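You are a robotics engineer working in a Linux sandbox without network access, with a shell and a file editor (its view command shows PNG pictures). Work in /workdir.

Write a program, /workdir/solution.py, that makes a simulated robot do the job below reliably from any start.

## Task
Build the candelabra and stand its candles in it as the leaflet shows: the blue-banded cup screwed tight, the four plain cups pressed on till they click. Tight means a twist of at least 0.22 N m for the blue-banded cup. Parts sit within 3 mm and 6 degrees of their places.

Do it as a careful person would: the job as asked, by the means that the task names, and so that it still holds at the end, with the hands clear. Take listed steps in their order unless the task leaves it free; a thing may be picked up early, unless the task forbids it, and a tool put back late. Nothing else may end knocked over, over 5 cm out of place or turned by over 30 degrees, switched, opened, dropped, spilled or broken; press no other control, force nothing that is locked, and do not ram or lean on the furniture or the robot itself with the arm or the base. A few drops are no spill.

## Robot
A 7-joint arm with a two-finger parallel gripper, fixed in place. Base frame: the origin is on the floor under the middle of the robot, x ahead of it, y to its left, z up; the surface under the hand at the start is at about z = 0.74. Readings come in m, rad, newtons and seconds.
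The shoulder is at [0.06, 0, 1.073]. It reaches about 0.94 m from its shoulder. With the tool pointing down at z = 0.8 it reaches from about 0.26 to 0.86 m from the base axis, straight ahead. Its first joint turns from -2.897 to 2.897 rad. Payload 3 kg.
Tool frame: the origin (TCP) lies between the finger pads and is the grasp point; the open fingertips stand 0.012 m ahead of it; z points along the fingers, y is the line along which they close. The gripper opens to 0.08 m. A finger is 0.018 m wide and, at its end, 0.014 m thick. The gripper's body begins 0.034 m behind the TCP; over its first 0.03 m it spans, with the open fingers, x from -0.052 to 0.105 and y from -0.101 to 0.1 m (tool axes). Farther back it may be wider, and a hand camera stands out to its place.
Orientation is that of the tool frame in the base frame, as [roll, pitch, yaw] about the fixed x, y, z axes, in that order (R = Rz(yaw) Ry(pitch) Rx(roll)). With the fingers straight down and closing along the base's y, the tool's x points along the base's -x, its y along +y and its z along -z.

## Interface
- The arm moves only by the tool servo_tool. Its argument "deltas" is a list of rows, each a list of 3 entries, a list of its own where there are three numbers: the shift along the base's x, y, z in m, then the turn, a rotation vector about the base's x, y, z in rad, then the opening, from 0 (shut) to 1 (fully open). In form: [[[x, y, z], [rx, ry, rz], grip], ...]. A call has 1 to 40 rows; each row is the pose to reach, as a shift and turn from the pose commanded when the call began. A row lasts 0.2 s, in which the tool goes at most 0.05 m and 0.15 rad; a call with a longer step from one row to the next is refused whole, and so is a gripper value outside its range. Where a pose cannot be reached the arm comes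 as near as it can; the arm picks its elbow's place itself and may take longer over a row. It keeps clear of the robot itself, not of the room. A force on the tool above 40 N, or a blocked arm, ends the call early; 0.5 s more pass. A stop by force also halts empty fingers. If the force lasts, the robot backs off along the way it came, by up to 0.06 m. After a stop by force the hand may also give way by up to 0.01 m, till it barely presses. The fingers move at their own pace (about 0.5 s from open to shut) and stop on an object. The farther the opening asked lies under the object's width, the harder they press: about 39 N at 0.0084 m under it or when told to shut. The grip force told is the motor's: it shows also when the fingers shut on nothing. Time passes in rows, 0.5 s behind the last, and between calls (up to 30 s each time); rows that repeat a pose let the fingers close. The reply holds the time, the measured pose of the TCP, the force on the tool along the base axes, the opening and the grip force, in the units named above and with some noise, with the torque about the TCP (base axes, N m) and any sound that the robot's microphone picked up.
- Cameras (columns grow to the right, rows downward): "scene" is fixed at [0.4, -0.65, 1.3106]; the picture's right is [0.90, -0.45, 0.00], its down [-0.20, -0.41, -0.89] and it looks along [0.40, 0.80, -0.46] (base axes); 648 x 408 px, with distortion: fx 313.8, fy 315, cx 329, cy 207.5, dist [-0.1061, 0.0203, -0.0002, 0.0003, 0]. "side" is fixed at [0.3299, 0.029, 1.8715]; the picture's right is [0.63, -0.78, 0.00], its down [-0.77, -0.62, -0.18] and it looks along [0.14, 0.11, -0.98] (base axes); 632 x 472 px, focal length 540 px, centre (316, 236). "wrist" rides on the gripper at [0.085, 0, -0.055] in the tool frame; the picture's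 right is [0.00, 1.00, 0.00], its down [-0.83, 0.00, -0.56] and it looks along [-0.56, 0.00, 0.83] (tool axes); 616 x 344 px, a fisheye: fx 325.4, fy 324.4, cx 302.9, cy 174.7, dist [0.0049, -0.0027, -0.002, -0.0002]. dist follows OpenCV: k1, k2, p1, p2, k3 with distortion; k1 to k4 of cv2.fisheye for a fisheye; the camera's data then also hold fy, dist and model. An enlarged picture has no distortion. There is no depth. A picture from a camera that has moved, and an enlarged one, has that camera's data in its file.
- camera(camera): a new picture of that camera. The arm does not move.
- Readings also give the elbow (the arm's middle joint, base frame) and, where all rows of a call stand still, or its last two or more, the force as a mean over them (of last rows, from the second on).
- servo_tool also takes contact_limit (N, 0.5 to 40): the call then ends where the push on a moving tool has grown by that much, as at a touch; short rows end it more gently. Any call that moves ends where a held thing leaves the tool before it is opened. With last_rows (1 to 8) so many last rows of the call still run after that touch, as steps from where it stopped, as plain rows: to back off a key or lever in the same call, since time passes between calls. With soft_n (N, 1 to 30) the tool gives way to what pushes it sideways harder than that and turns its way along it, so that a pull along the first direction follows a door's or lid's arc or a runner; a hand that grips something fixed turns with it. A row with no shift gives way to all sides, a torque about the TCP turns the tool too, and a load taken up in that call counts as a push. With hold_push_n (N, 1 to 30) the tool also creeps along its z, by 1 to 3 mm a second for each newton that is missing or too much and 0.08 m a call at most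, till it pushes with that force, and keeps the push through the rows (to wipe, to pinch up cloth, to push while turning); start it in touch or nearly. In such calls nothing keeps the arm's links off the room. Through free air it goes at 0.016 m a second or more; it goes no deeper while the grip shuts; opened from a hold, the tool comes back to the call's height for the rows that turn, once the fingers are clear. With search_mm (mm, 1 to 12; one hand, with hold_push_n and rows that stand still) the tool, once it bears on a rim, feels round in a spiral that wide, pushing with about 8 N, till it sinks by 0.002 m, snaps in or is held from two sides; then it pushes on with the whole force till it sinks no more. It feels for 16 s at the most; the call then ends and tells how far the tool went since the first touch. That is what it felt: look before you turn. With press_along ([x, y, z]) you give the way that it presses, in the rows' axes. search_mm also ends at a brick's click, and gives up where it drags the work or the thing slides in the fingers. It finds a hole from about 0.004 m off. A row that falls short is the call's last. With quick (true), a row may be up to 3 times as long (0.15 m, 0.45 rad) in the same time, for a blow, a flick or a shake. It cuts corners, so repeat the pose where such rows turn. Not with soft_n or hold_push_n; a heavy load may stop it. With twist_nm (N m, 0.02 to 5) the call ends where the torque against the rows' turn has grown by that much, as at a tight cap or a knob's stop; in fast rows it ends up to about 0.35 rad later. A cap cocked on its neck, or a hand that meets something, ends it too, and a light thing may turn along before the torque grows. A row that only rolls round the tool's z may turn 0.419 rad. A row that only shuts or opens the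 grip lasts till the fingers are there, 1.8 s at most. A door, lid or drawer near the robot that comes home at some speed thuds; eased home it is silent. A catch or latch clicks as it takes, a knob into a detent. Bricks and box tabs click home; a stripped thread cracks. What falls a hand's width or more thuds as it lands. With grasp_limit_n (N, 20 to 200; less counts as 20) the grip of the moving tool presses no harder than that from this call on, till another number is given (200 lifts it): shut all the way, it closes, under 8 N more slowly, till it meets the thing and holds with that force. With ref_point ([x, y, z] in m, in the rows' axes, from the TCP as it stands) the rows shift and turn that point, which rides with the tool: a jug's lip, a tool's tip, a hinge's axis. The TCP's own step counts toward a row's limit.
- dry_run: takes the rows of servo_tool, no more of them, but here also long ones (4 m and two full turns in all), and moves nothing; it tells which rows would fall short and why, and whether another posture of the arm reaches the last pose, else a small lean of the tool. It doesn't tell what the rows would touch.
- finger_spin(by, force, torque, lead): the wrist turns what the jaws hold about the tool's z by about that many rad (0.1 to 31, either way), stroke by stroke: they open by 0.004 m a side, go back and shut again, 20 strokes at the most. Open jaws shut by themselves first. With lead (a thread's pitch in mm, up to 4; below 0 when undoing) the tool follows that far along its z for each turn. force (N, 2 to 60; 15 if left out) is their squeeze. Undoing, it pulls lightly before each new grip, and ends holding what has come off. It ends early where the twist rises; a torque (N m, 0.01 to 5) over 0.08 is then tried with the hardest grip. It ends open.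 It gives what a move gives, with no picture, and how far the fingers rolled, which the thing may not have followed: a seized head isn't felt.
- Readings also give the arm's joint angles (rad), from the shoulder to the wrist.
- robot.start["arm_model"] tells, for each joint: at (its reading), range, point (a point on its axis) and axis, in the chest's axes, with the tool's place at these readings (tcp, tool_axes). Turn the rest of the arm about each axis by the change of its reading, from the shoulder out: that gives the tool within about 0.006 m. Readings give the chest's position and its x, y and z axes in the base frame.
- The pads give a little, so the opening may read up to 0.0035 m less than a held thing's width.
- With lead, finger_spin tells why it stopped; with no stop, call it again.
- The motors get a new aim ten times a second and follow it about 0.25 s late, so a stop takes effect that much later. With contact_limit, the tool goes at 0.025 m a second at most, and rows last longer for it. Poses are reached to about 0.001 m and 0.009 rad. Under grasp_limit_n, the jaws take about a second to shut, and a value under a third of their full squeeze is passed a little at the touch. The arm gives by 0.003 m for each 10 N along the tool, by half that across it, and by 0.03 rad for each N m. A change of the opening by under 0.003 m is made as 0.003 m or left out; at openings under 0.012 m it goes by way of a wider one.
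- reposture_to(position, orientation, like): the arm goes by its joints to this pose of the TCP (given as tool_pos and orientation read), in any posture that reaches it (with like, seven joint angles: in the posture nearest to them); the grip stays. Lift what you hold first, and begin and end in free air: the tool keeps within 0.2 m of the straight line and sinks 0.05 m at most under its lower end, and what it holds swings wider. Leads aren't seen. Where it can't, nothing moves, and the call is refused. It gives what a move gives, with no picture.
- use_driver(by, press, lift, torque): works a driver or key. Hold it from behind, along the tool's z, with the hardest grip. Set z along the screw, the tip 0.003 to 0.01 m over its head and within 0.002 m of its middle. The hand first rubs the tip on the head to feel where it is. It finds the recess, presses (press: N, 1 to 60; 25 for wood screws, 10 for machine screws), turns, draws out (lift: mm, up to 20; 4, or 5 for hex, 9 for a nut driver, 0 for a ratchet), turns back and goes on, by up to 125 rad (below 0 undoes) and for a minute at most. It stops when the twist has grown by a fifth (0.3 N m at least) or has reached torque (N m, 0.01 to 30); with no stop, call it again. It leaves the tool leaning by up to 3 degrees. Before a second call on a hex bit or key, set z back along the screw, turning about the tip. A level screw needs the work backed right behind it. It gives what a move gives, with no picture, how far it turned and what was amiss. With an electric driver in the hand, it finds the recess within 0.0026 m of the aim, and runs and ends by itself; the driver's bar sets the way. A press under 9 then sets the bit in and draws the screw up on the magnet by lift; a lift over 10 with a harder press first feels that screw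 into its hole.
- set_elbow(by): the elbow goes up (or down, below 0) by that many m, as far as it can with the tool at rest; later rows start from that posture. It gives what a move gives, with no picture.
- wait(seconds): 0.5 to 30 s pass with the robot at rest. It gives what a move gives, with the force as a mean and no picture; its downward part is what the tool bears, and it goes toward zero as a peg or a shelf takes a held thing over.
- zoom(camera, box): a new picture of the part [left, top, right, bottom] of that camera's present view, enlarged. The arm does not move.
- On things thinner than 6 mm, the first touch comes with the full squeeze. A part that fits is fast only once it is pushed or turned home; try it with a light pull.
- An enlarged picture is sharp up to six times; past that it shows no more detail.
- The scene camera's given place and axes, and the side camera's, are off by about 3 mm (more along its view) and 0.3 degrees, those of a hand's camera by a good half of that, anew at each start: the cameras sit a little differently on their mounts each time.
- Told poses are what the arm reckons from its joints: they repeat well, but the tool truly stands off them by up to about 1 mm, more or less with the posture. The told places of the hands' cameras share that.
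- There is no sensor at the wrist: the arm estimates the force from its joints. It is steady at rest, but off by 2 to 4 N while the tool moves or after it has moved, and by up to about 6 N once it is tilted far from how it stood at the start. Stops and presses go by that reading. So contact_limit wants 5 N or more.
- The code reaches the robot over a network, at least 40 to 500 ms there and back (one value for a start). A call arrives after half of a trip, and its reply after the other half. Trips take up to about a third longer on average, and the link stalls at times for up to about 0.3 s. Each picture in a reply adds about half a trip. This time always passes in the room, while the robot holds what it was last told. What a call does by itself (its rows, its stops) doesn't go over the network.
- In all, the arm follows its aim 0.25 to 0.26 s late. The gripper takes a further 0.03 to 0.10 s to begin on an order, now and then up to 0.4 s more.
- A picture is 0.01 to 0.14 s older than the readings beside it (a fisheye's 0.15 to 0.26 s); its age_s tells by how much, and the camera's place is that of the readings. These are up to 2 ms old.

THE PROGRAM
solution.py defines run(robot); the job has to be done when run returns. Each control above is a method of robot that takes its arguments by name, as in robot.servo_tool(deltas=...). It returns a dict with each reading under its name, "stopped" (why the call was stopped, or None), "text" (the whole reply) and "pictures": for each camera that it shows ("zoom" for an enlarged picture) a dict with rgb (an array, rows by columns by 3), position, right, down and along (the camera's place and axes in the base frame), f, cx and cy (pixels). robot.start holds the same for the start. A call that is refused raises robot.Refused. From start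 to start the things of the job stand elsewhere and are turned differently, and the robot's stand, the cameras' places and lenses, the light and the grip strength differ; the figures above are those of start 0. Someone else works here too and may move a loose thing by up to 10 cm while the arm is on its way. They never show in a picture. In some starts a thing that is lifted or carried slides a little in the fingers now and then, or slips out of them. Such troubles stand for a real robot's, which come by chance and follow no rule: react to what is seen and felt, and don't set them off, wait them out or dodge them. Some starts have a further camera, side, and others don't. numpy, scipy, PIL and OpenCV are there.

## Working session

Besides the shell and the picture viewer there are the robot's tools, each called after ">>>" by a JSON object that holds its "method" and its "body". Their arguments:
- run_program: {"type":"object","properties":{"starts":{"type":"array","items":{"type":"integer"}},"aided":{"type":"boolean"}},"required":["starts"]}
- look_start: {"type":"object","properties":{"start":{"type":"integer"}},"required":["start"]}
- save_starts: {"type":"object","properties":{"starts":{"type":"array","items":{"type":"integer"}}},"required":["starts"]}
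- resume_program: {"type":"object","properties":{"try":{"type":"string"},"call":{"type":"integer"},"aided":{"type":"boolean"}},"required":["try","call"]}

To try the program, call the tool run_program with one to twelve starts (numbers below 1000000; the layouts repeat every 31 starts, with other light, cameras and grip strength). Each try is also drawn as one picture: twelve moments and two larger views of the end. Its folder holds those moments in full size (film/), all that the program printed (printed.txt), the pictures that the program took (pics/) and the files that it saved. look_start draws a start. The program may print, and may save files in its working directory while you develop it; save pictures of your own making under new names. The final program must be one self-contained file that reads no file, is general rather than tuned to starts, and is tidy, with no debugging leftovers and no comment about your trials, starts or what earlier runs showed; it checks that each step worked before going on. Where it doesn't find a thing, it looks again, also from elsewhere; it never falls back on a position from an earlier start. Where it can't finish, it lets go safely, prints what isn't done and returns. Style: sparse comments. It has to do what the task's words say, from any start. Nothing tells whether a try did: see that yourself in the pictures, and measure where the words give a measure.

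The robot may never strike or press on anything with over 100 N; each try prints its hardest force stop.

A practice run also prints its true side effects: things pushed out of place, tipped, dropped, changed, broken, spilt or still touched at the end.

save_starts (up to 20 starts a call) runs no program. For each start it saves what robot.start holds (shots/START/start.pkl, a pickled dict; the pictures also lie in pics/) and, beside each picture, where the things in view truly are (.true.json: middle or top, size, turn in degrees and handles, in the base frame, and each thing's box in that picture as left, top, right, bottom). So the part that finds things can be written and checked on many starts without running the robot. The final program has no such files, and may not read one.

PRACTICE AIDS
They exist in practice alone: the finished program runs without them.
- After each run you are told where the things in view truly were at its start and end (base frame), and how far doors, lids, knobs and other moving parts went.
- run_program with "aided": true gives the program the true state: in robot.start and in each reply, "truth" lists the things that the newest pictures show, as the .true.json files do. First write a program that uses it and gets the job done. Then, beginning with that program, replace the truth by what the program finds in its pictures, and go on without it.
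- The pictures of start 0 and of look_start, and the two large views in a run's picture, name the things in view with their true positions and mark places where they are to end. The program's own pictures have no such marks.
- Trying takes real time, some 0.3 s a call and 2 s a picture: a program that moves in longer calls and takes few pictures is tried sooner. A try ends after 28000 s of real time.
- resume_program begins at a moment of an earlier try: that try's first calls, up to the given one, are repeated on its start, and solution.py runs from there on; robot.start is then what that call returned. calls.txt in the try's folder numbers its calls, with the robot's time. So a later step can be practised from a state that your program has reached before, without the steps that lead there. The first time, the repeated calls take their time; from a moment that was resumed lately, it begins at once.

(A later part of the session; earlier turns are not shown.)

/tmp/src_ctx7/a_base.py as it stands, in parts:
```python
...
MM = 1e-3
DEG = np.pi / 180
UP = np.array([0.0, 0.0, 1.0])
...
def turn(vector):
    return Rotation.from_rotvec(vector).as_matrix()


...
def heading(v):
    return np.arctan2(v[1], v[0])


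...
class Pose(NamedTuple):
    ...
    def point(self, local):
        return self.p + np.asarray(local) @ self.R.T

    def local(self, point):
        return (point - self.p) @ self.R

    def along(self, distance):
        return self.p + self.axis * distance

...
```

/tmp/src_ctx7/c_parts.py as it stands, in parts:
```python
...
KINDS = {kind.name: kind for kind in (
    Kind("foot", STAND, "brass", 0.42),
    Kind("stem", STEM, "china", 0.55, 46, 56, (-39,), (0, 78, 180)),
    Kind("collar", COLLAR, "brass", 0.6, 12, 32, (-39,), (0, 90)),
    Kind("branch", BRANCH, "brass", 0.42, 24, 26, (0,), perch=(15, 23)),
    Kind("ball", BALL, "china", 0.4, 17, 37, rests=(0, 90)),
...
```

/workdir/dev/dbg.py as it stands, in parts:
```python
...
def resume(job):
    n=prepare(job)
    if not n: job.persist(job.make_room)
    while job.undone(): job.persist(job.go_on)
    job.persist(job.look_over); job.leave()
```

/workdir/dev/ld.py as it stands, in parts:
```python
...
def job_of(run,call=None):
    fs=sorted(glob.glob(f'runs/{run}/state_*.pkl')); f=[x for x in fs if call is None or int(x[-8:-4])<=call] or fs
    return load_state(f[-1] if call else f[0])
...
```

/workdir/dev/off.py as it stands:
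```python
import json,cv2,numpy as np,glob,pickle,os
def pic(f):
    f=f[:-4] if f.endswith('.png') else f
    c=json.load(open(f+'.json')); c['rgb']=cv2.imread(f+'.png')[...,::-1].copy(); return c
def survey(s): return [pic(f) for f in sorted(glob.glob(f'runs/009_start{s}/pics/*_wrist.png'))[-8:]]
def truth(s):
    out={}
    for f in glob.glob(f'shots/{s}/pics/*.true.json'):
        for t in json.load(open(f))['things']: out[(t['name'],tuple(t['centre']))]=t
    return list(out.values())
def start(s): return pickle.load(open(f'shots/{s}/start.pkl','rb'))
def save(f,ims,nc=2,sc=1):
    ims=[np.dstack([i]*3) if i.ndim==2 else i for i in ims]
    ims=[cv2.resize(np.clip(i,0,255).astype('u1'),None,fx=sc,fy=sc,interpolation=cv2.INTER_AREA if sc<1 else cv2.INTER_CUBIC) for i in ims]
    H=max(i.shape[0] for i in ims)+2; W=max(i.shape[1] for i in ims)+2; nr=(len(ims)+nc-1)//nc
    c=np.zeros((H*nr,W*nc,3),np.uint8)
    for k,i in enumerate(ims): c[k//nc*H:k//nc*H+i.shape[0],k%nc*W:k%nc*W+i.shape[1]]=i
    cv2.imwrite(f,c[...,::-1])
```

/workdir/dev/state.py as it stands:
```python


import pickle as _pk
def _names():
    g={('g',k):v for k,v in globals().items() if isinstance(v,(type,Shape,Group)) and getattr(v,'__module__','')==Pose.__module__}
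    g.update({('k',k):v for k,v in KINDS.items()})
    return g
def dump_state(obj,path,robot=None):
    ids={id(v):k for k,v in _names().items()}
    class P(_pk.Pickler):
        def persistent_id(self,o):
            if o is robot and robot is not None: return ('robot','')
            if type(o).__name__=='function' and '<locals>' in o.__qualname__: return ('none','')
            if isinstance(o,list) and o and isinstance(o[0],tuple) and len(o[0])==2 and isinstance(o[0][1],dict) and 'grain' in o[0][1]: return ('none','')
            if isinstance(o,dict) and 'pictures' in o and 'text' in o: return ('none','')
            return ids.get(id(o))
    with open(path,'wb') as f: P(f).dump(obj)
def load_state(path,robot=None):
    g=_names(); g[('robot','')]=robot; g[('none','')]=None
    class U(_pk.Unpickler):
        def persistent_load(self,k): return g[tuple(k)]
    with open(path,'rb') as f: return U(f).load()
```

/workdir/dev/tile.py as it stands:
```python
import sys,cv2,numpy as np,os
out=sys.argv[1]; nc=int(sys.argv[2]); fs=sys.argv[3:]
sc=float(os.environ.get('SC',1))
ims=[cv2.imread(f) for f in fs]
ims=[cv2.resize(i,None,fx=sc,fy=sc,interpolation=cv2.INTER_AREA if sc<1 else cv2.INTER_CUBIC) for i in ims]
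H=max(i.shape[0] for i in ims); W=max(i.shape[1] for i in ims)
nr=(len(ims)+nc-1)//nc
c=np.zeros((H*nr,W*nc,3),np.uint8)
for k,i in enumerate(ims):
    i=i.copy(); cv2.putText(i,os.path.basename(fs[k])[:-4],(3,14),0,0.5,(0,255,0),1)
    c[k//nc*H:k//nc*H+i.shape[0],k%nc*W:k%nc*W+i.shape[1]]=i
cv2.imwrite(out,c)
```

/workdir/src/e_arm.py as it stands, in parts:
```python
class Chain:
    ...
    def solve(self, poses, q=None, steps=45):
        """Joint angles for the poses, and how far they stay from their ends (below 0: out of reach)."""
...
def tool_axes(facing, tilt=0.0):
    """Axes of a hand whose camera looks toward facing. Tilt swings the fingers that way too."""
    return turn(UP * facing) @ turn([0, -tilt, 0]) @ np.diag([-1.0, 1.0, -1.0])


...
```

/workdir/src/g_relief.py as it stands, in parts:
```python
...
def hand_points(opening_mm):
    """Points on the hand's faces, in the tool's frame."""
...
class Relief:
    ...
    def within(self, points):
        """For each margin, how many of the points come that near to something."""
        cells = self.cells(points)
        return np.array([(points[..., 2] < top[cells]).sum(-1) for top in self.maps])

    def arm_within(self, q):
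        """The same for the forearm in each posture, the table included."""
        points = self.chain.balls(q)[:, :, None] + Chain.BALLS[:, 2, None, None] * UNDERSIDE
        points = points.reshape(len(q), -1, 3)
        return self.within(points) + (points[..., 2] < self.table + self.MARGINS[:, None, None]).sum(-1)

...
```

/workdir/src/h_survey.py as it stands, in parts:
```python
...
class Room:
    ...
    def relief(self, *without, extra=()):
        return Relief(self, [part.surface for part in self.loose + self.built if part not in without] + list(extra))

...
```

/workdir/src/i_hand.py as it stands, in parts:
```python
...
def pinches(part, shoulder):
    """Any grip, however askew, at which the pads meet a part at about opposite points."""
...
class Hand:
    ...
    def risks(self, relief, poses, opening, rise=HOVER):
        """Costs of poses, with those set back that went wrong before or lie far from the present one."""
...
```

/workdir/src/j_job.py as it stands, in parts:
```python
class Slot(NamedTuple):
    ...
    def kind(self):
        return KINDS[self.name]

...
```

>>> {"method": "run_program", "body": {"starts": [42,73,104,135], "aided": true}}

```text
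start 42: the program ran to its end; ended at 430 s after 235 calls; force stops 0; side effects: none; picture: runs/039_start42/film.png
truly, at the start (base frame, m): candelabra foot middle [0.528, 0.374, 0.834], turned 61.0 degrees; china stem middle [0.915, 0.266, 0.775], turned -99.0 degrees; brass collar middle [0.334, 0.234, 0.747], turned 180.0 degrees; four-armed branch middle [0.605, 0.077, 0.765], turned 104.0 degrees; china ball middle [0.443, 0.239, 0.756], turned -165.0 degrees; drip pan middle [0.127, 0.528, 0.765], turned -46.0 degrees; blue taper candle middle [0.773, 0.183, 0.796], turned -43.0 degrees; drip pan middle [0.188, 0.466, 0.765], turned -46.0 degrees; blue taper candle middle [0.812, 0.146, 0.796], turned -43.0 degrees; drip pan middle [0.249, 0.404, 0.765], turned -46.0 degrees; blue taper candle middle [0.85, 0.11, 0.796], turned -43.0 degrees; drip pan middle [0.213, 0.552, 0.765], turned -46.0 degrees; blue taper candle middle [0.696, 0.256, 0.796], turned -43.0 degrees; drip pan middle [0.275, 0.489, 0.765], turned -46.0 degrees; cream taper candle middle [0.735, 0.219, 0.796], turned -43.0 degrees; plain brass cup middle [0.201, 0.351, 0.754], turned 177.0 degrees
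truly, at the end (base frame, m): candelabra foot middle [0.528, 0.374, 0.834], turned 61.0 degrees; china stem middle [0.528, 0.374, 0.803], turned -98.0 degrees; brass collar middle [0.334, 0.234, 0.747], turned 180.0 degrees; four-armed branch middle [0.605, 0.077, 0.765], turned 104.0 degrees; china ball middle [0.443, 0.239, 0.756], turned -165.0 degrees; drip pan middle [0.127, 0.528, 0.765], turned -46.0 degrees; blue taper candle middle [0.773, 0.183, 0.796], turned -43.0 degrees; drip pan middle [0.188, 0.466, 0.765], turned -46.0 degrees; blue taper candle middle [0.812, 0.146, 0.796], turned -43.0 degrees; drip pan middle [0.249, 0.404, 0.765], turned -46.0 degrees; blue taper candle middle [0.85, 0.11, 0.796], turned -43.0 degrees; drip pan middle [0.213, 0.552, 0.765], turned -46.0 degrees; blue taper candle middle [0.696, 0.256, 0.796], turned -43.0 degrees; drip pan middle [0.275, 0.489, 0.765], turned -46.0 degrees; cream taper candle middle [0.735, 0.219, 0.796], turned -43.0 degrees; plain brass cup middle [0.201, 0.351, 0.754], turned 177.0 degrees

start 73: the program ran to its end; ended at 747 s after 443 calls; force stops 0; side effects: none; picture: runs/039_start73/film.png
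truly, at the start (base frame, m): candelabra foot middle [0.528, 0.374, 0.834], turned 61.0 degrees; china stem middle [0.915, 0.266, 0.775], turned -99.0 degrees; brass collar middle [0.334, 0.234, 0.747], turned 180.0 degrees; four-armed branch middle [0.605, 0.077, 0.765], turned 104.0 degrees; china ball middle [0.443, 0.239, 0.756], turned -165.0 degrees; drip pan middle [0.127, 0.528, 0.765], turned -46.0 degrees; blue taper candle middle [0.773, 0.183, 0.796], turned -43.0 degrees; drip pan middle [0.188, 0.466, 0.765], turned -46.0 degrees; blue taper candle middle [0.812, 0.146, 0.796], turned -43.0 degrees; drip pan middle [0.249, 0.404, 0.765], turned -46.0 degrees; blue taper candle middle [0.85, 0.11, 0.796], turned -43.0 degrees; drip pan middle [0.213, 0.552, 0.765], turned -46.0 degrees; blue taper candle middle [0.696, 0.256, 0.796], turned -43.0 degrees; drip pan middle [0.275, 0.489, 0.765], turned -46.0 degrees; cream taper candle middle [0.735, 0.219, 0.796], turned -43.0 degrees; plain brass cup middle [0.201, 0.351, 0.754], turned 177.0 degrees
truly, at the end (base frame, m): candelabra foot middle [0.528, 0.374, 0.834], turned 61.0 degrees; china stem middle [0.993, 0.442, 0.764], turned -80.0 degrees; brass collar middle [0.334, 0.234, 0.747], turned 180.0 degrees; four-armed branch middle [0.605, 0.077, 0.765], turned 104.0 degrees; china ball middle [0.443, 0.239, 0.756], turned -165.0 degrees; drip pan middle [0.127, 0.528, 0.765], turned -46.0 degrees; blue taper candle middle [0.773, 0.183, 0.796], turned -43.0 degrees; drip pan middle [0.188, 0.466, 0.765], turned -46.0 degrees; blue taper candle middle [0.812, 0.146, 0.796], turned -43.0 degrees; drip pan middle [0.249, 0.404, 0.765], turned -46.0 degrees; blue taper candle middle [0.85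, 0.11, 0.796], turned -43.0 degrees; drip pan middle [0.213, 0.552, 0.765], turned -46.0 degrees; blue taper candle middle [0.696, 0.256, 0.796], turned -43.0 degrees; drip pan middle [0.275, 0.489, 0.765], turned -46.0 degrees; cream taper candle middle [0.735, 0.219, 0.796], turned -43.0 degrees; plain brass cup middle [0.201, 0.351, 0.754], turned 177.0 degrees
[198] Trouble: the fingers missed the stem
[298] Trouble: no stem was found
[443] Trouble: no stem was found
STOP 443 Trouble('too many attempts') ['           ~^^^^^^^^^^^^^', '  File "solution.py", line 1553, in persist', '    raise Trouble("too many attempts")']

start 104: the program ran to its end; ended at 450 s after 232 calls; force stops 0; side effects: none; picture: runs/039_start104/film.png
truly, at the start (base frame, m): candelabra foot middle [0.528, 0.374, 0.834], turned 61.0 degrees; china stem middle [0.915, 0.266, 0.775], turned -99.0 degrees; brass collar middle [0.334, 0.234, 0.747], turned 180.0 degrees; four-armed branch middle [0.605, 0.077, 0.765], turned 104.0 degrees; china ball middle [0.443, 0.239, 0.756], turned -165.0 degrees; drip pan middle [0.127, 0.528, 0.765], turned -46.0 degrees; blue taper candle middle [0.773, 0.183, 0.796], turned -43.0 degrees; drip pan middle [0.188, 0.466, 0.765], turned -46.0 degrees; blue taper candle middle [0.812, 0.146, 0.796], turned -43.0 degrees; drip pan middle [0.249, 0.404, 0.765], turned -46.0 degrees; blue taper candle middle [0.85, 0.11, 0.796], turned -43.0 degrees; drip pan middle [0.213, 0.552, 0.765], turned -46.0 degrees; blue taper candle middle [0.696, 0.256, 0.796], turned -43.0 degrees; drip pan middle [0.275, 0.489, 0.765], turned -46.0 degrees; cream taper candle middle [0.735, 0.219, 0.796], turned -43.0 degrees; plain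 brass cup middle [0.201, 0.351, 0.754], turned 177.0 degrees
truly, at the end (base frame, m): candelabra foot middle [0.528, 0.374, 0.834], turned 61.0 degrees; china stem middle [0.527, 0.374, 0.803], turned -99.0 degrees; brass collar middle [0.334, 0.234, 0.747], turned 180.0 degrees; four-armed branch middle [0.605, 0.077, 0.765], turned 104.0 degrees; china ball middle [0.443, 0.239, 0.756], turned -165.0 degrees; drip pan middle [0.127, 0.528, 0.765], turned -46.0 degrees; blue taper candle middle [0.773, 0.183, 0.796], turned -43.0 degrees; drip pan middle [0.188, 0.466, 0.765], turned -46.0 degrees; blue taper candle middle [0.812, 0.146, 0.796], turned -43.0 degrees; drip pan middle [0.249, 0.404, 0.765], turned -46.0 degrees; blue taper candle middle [0.85, 0.11, 0.796], turned -43.0 degrees; drip pan middle [0.213, 0.552, 0.765], turned -46.0 degrees; blue taper candle middle [0.696, 0.256, 0.796], turned -43.0 degrees; drip pan middle [0.275, 0.489, 0.765], turned -46.0 degrees; cream taper candle middle [0.735, 0.219, 0.796], turned -43.0 degrees; plain brass cup middle [0.201, 0.351, 0.754], turned 177.0 degrees

start 135: the program ran to its end; ended at 788 s after 469 calls; force stops 0; side effects: none; picture: runs/039_start135/film.png
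truly, at the start (base frame, m): candelabra foot middle [0.528, 0.374, 0.834], turned 61.0 degrees; china stem middle [0.915, 0.266, 0.775], turned -99.0 degrees; brass collar middle [0.334, 0.234, 0.747], turned 180.0 degrees; four-armed branch middle [0.605, 0.077, 0.765], turned 104.0 degrees; china ball middle [0.443, 0.239, 0.756], turned -165.0 degrees; drip pan middle [0.127, 0.528, 0.765], turned -46.0 degrees; blue taper candle middle [0.773, 0.183, 0.796], turned -43.0 degrees; drip pan middle [0.188, 0.466, 0.765], turned -46.0 degrees; blue taper candle middle [0.812, 0.146, 0.796], turned -43.0 degrees; drip pan middle [0.249, 0.404, 0.765], turned -46.0 degrees; blue taper candle middle [0.85, 0.11, 0.796], turned -43.0 degrees; drip pan middle [0.213, 0.552, 0.765], turned -46.0 degrees; blue taper candle middle [0.696, 0.256, 0.796], turned -43.0 degrees; drip pan middle [0.275, 0.489, 0.765], turned -46.0 degrees; cream taper candle middle [0.735, 0.219, 0.796], turned -43.0 degrees; plain brass cup middle [0.201, 0.351, 0.754], turned 177.0 degrees
truly, at the end (base frame, m): candelabra foot middle [0.528, 0.374, 0.834], turned 61.0 degrees; china stem middle [0.926, 0.382, 0.764], turned -30.0 degrees; brass collar middle [0.334, 0.234, 0.747], turned 180.0 degrees; four-armed branch middle [0.605, 0.077, 0.765], turned 104.0 degrees; china ball middle [0.443, 0.239, 0.756], turned -165.0 degrees; drip pan middle [0.127, 0.528, 0.765], turned -46.0 degrees; blue taper candle middle [0.773, 0.183, 0.796], turned -43.0 degrees; drip pan middle [0.188, 0.466, 0.765], turned -46.0 degrees; blue taper candle middle [0.812, 0.146, 0.796], turned -43.0 degrees; drip pan middle [0.249, 0.404, 0.765], turned -46.0 degrees; blue taper candle middle [0.85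, 0.11, 0.796], turned -43.0 degrees; drip pan middle [0.213, 0.552, 0.765], turned -46.0 degrees; blue taper candle middle [0.696, 0.256, 0.796], turned -43.0 degrees; drip pan middle [0.275, 0.489, 0.765], turned -46.0 degrees; cream taper candle middle [0.735, 0.219, 0.796], turned -43.0 degrees; plain brass cup middle [0.201, 0.351, 0.754], turned 177.0 degrees
[182] Trouble: the part slipped out of the fingers
[308] Trouble: no stem was found
[469] Trouble: no stem was found
STOP 469 Trouble('too many attempts') ['           ~^^^^^^^^^^^^^', '  File "solution.py", line 1553, in persist', '    raise Trouble("too many attempts")']
```

```bash
cd /workdir && for s in 42 73 104 135; do echo == $s; grep -A8 "PINCH" runs/039_start$s/log.txt | cut -c1-170 | head -12; done; python dev/tile.py pics/t.png 4 $(for s in 42 73 104 135; do ls runs/039_start$s/fits/*shut.jpg | head -1; done)
```

```text
== 42
[191 t321] PINCH
[192 t333] TWISTED False [ 0.3  1.  -0.1  0.8  0.4  0.7 -2.9] [ 0.3  1.5 -0.1  0.6  0.5  0.5 -3. ] [ 0.2  1.5  0.1  0.6  0.2  0.5 -2.9] 0.02 [ 0  0  0  1 11] [ 0  0  0  0
[197 t340] sight stem 0.80 (915.0 266.6 0.3) lean 0.2@-144 [-0.6 -1.6  0.6]
[200 t351] shut w53.8
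[202 t352]   after shut 0.0538 25.0 [0.9, -0.4, -1.5]
[202 t352] GRASP stem (913.7 259.3 58.5) f162 t-26 w53.8 25N q [ 0.2  1.5  0.1  0.6  0.2  0.4 -2.9]
[207 t368] RELEASE (426.6 644.9 58.5) f168 t-26 part (428.1 652.3 -0.4) lean 0.2@-156 w53.8 q [ 1.4  0.9 -0.5  1.7 -0.5 -0.1 -1.3]
[213 t379] find_again True (428.6 653.4 -0.3) lean 0.8@-160
[216 t388] sight stem 0.86 (427.8 652.6 0.1) lean 0.3@-171 [-0.8 -0.8  0.4]
== 73
[185 t320] PINCH
[186 t334] TWISTED False [ 0.4  1.  -0.3  0.8  0.7  0.8 -1.5] [ 0.4  1.5 -0.2  0.6  0.8  0.6 -1.7] [ 0.2  1.4  0.2  0.6  0.3  0.5 -1.5] 0.01 [0 0 0 0 0] [0 0 0 0 0]
[191 t341] sight stem 0.68 (915.6 267.6 0.9) lean 0.4@-105 [-0.6 -1.   0.7]
[194 t352] shut w0.0
[196 t354]   after shut 0.0 32.2 [3.2, 0.9, 0.7]
[198 t357] PRINT Trouble: the fingers missed the stem
[198 t357] RECOVER (1,) w63.4 (907.4 265.7 117.6) f93 t26
[203 t364] follow_foot 0.8449074 [0. 0. 0.]
[288 t486] find_again False False
== 104
[191 t340] PINCH
[194 t355] sight stem 0.90 (914.9 266.5 1.0) lean 0.2@-18 [ 1.6 -1.7  0.3]
[197 t366] shut w53.0
[199 t368]   after shut 0.053 39.8 [-0.1, -0.2, 0.6]
[199 t368] GRASP stem (912.8 259.3 59.8) f161 t-26 w53.0 40N q [ 0.1  1.5  0.3  0.6 -0.1  0.4 -2.8]
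[204 t384] RELEASE (426.5 644.7 59.7) f168 t-26 part (427.3 652.1 0.8) lean 0.4@-19 w53.0 q [ 1.2  0.9 -0.3  1.7 -1.1  0.  -0.9]
[210 t397] find_again True (428.6 655.6 0.9) lean 0.9@-153
[213 t406] sight stem 0.86 (428.5 653.6 0.6) lean 0.5@-163 [-0.1 -1.9 -0.2]
[216 t413] shut w50.7
== 135
[176 t293] PINCH
[179 t308] sight stem 0.69 (915.7 268.3 0.9) lean 0.5@-109 [-1.  -2.3 -0.1]
[182 t318]   <servo_tool> stopped in row 3: the held thing left the tool; the commanded pose is now the measured one F [-0.9 -0.4 -0.8] z61.4 w0.0 
[182 t318] PRINT Trouble: the part slipped out of the fingers
[182 t318] RECOVER (1,) w0.0 (906.8 265.9 61.4) f93 t26
[187 t326] follow_foot 0.8541667 [0. 0. 0.]
[296 t497] find_again False False
[299 t502] find_again True (979.1 9.4 15.1) lean 89.2@136
[299 t502] SURVEY table 0.7407 {'pan': 5, 'branch': 1, 'blue-banded cup': 1, 'ball': 1, 'plain cup': 4, 'collar': 1, 'blue candle': 4, 'cream candle': 2} cpu 145ls: cannot access 'runs/039_start135/fits/*shut.jpg': No such file or directory
```

```bash
cd /workdir && grep -n "SURVEY\|find_again" runs/039_start135/log.txt | cut -c1-220; ls runs/039_start135/fits | tr '\n' ' '; python dev/tile.py pics/t.png 3 runs/039_start135/fits/0299_find_again.jpg runs/039_start42/fits/*201_shut.jpg runs/039_start73/fits/*195_shut.jpg
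```

```text
1:[171 t281] SURVEY table 0.7388 {'foot': 1, 'pan': 5, 'stem': 1, 'branch': 1, 'blue-banded cup': 1, 'plain cup': 4, 'ball': 1, 'collar': 1, 'blue candle': 4, 'cream candle': 2} cpu 90
15:[296 t497] find_again False False
16:[299 t502] find_again True (979.1 9.4 15.1) lean 89.2@136
17:[299 t502] SURVEY table 0.7407 {'pan': 5, 'branch': 1, 'blue-banded cup': 1, 'ball': 1, 'plain cup': 4, 'collar': 1, 'blue candle': 4, 'cream candle': 2} cpu 145
30:[456 t755] find_again False False
31:[456 t755] SURVEY table 0.7407 {'pan': 5, 'branch': 1, 'blue-banded cup': 1, 'ball': 1, 'plain cup': 4, 'collar': 1, 'blue candle': 4, 'cream candle': 1} cpu 207
0171_map.png 0179_sight.jpg 0187_follow_foot.jpg 0296_find_again.jpg 0299_find_again.jpg 0299_map.png 0302_sight.jpg 0305_sight.jpg 0308_sight.jpg 0313_follow_foot.jpg 0456_find_again.jpg 0456_map.png 0459_sight.jpg 0462_sight.jpg 0469_sight.jpg 
```

View /workdir/pics/t.png

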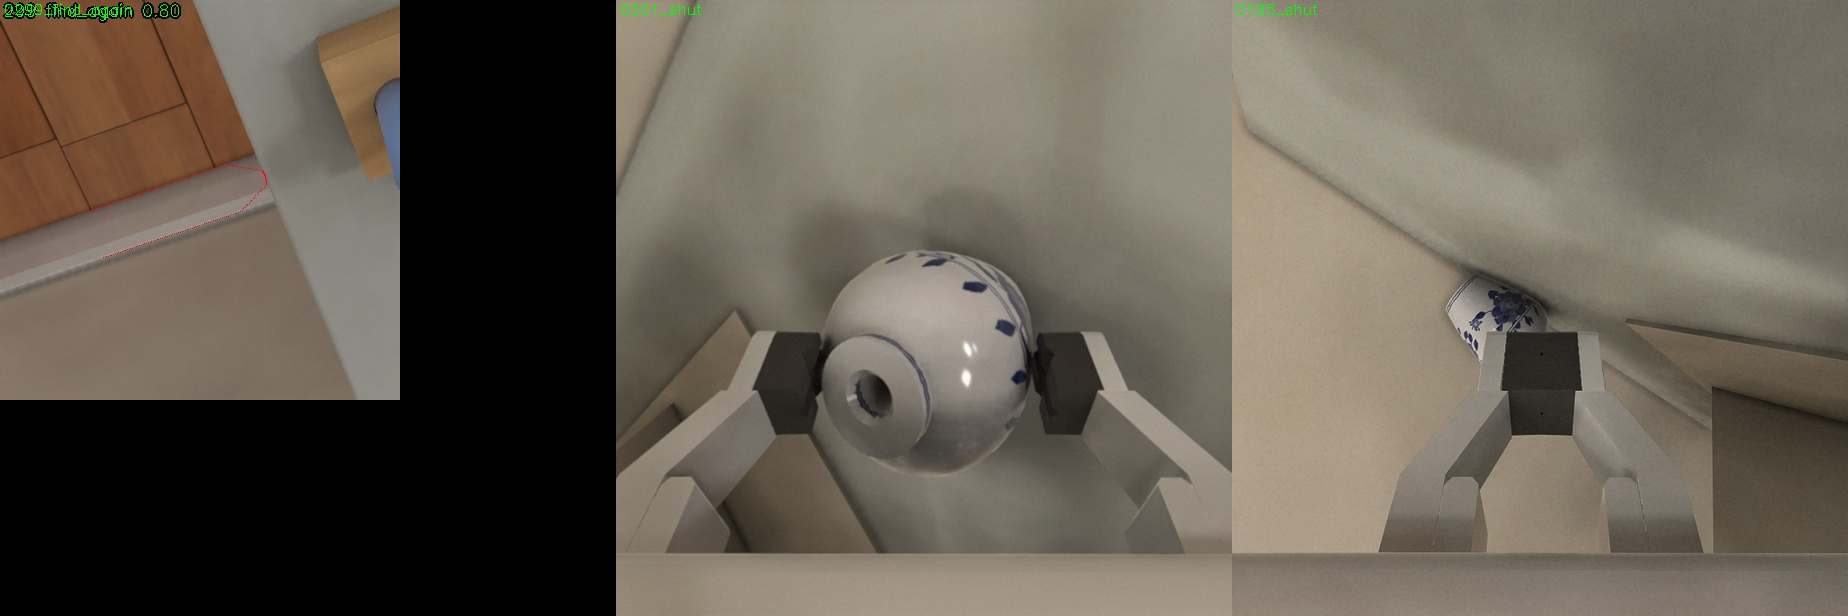

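```bash
cd /workdir
cat > dev/t2.py <<'EOF'
exec(open('dev/ld.py').read())
job=job_of('039_start42',1); room=job.room; ch=job.arm.chain
stem=[p for p in room.loose if p.kind.name=='stem'][0]; stem.kind=KINDS['stem']
stem.pose=Pose(np.array([.915,.266,room.table])); rel=room.relief(stem)
def shrink(part,pose):
    x,y,z=pose.local(part.surface).T
    w=[np.ptp(y[(np.abs(x)<9*MM-e)&(z<9.5*MM-e)]) for e in (0,1.5*MM,3*MM)]
    return np.array([w[0],w[0]-w[1],w[0]-w[2]])*1e3
g=pinches(stem,ch.shoulder); r=rel.risks([x.pose for x in g],[x.opening for x in g],.055)
for i in np.argsort(r+[x.cost for x in g])[:8]:
    p=g[i].pose; print('pinch h%.0f f%.0f risk %.0f cost %.0f'%((p.p[2]-room.table)*1e3,heading(-p.R[:,0])/DEG,r[i],g[i].cost),'roll %.2f'%p.R[2,1],shrink(stem,p),'arm',rel.arm_within(ch.solve([p])[0])[:,0])
out=heading(stem.centre-ch.shoulder)
poses=[];tags=[]
for h in (47,50,53,56):
  for tilt in (-32,-35,-38,-41,-45):
    for f in (-8,0,8,16,24):
      for spin in (20,30,40,50,-20,-30,-40,-50,160,150,140,130,-160,-150,-140,-130):
        R=tool_axes(out+f*DEG+np.pi,tilt*DEG)@turn(UP*spin*DEG); poses.append(Pose(stem.pose.along(h*MM)-R[:,2]*.003,R)); tags.append((h,tilt,f,spin))
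r=rel.risks(poses,.066,.055); tags=np.array(tags)
for h in (47,50,53,56):
    idx=np.nonzero(tags[:,0]==h)[0]
    for i in idx[np.argsort(r[idx])[:5]]:
        q,sl=ch.solve([poses[i]])
        print(tags[i],'risk %.0f'%r[i],'yz %.2f'%poses[i].R[2,1],'sl %.2f'%sl[0],'hand',rel.within(poses[i].point(hand_points(66))),'arm',rel.arm_within(q)[:,0],shrink(stem,poses[i]))
EOF
python dev/t2.py
```

```text
Traceback (most recent call last):
  File "/workdir/dev/t2.py", line 3, in <module>
    stem=[p for p in room.loose if p.kind.name=='stem'][0]; stem.kind=KINDS['stem']
         ~~~~~~~~~~~~~~~~~~~~~~~~~~~~~~~~~~~~~~~~~~~~~~^^^
IndexError: list index out of range
```

```bash
cd /workdir && ls runs/039_start42/*.pkl; sed -i "s/job_of('039_start42',1)/job_of('039_start42')/" dev/t2.py && python dev/t2.py
```

```text
runs/039_start42/state_0191.pkl
runs/039_start42/state_0235.pkl
pinch h59 f162 risk 14 cost 20 roll -0.44 [53.4   1.26  2.51] arm [ 0  0  0  0 13]
pinch h61 f93 risk 10 cost 25 roll -0.44 [51.06  1.23  2.91] arm [0 0 0 0 0]
pinch h61 f-87 risk 10 cost 25 roll 0.44 [51.06  1.23  2.91] arm [0 0 0 0 0]
pinch h62 f147 risk 10 cost 25 roll -0.40 [50.94  1.12  3.07] arm [0 0 0 0 0]
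pinch h59 f-18 risk 15 cost 20 roll 0.44 [53.4   1.26  2.51] arm [ 0  0  0  0 13]
pinch h58 f95 risk 16 cost 20 roll -0.47 [53.57  1.19  2.45] arm [ 0  0  0  4 18]
pinch h61 f85 risk 12 cost 24 roll -0.44 [51.03  1.23  3.15] arm [0 0 0 0 9]
pinch h61 f95 risk 12 cost 24 roll -0.47 [51.46  1.26  3.22] arm [ 0  0  0  1 14]
[ 47 -45  16  40] risk 294 yz -0.45 sl 0.06 hand [  0   0   1  29 377] arm [ 5 11 18 39 91] [57.17  0.38  0.81]
[ 47 -45  16 -50] risk 295 yz 0.54 sl 0.07 hand [  0   0   0  40 478] arm [ 6 11 17 40 90] [58.5   0.67  1.22]
[ 47 -45  16  50] risk 295 yz -0.54 sl 0.06 hand [  0   0  10  59 348] arm [ 5 11 18 39 91] [58.52  0.68  1.23]
[ 47 -45  16 130] risk 296 yz -0.54 sl 0.07 hand [  0   0   4  20 273] arm [ 6 13 16 40 93] [58.5   0.67  1.22]
[ 47 -45  16 -40] risk 296 yz 0.45 sl 0.06 hand [  0   3  16  81 394] arm [ 4  9 16 31 85] [57.16  0.38  0.81]
[ 50 -45  24  30] risk 288 yz -0.35 sl 0.03 hand [  0   0   2  60 287] arm [ 3  8 12 24 46] [55.86  0.29  0.5 ]
[ 50 -45  16 -50] risk 288 yz 0.54 sl 0.08 hand [  0   0   0  28 447] arm [ 3 10 14 32 79] [57.67  0.55  1.39]
[ 50 -45  16 130] risk 288 yz -0.54 sl 0.08 hand [  0   0   1  14 245] arm [ 3 10 13 32 80] [57.67  0.55  1.39]
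[ 50 -45  16  40] risk 289 yz -0.45 sl 0.08 hand [  0   0   0  24 359] arm [ 4 10 14 30 77] [56.59  0.46  0.91]
[  50  -45   16 -150] risk 290 yz 0.35 sl 0.08 hand [  0   0   3 125 609] arm [ 3 10 14 30 77] [55.83  0.29  0.57]
[ 53 -41  16 130] risk 279 yz -0.50 sl 0.04 hand [  0   0   0   0 160] arm [ 1  4  6 16 37] [56.2   0.53  1.44]
[ 53 -41  16 -50] risk 279 yz 0.50 sl 0.04 hand [  0   0   0   1 320] arm [ 1  4  6 16 37] [56.2   0.53  1.44]
[ 53 -41  16  40] risk 280 yz -0.42 sl 0.04 hand [  0   0   0  14 305] arm [ 1  4  6 16 37] [55.47  0.46  0.89]
[ 53 -41  16  50] risk 280 yz -0.50 sl 0.04 hand [  0   0   0  17 268] arm [ 1  4  6 16 37] [56.07  0.54  1.46]
[ 53 -45  24  40] risk 280 yz -0.45 sl 0.04 hand [  0   0   0   1 236] arm [ 1  5 10 18 40] [55.92  0.65  1.06]
[ 56 -38   8  40] risk 70 yz -0.40 sl 0.04 hand [  0   0   0  27 304] arm [ 0  0  1  7 23] [54.66  0.47  1.4 ]
[ 56 -38   8  50] risk 71 yz -0.47 sl 0.04 hand [  0   0   2  24 201] arm [ 0  0  1  7 23] [54.99  1.07  2.04]
[ 56 -41  16 130] risk 71 yz -0.50 sl 0.06 hand [  0   0   0   0 128] arm [ 0  2  4 12 33] [55.19  0.95  2.26]
[ 56 -41  16 -50] risk 71 yz 0.50 sl 0.06 hand [  0   0   0   1 300] arm [ 0  2  4 12 33] [55.19  0.95  2.26]
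[ 56 -41  16  40] risk 72 yz -0.42 sl 0.06 hand [  0   0   0  14 284] arm [ 0  2  4 12 33] [54.78  0.49  1.74]
```

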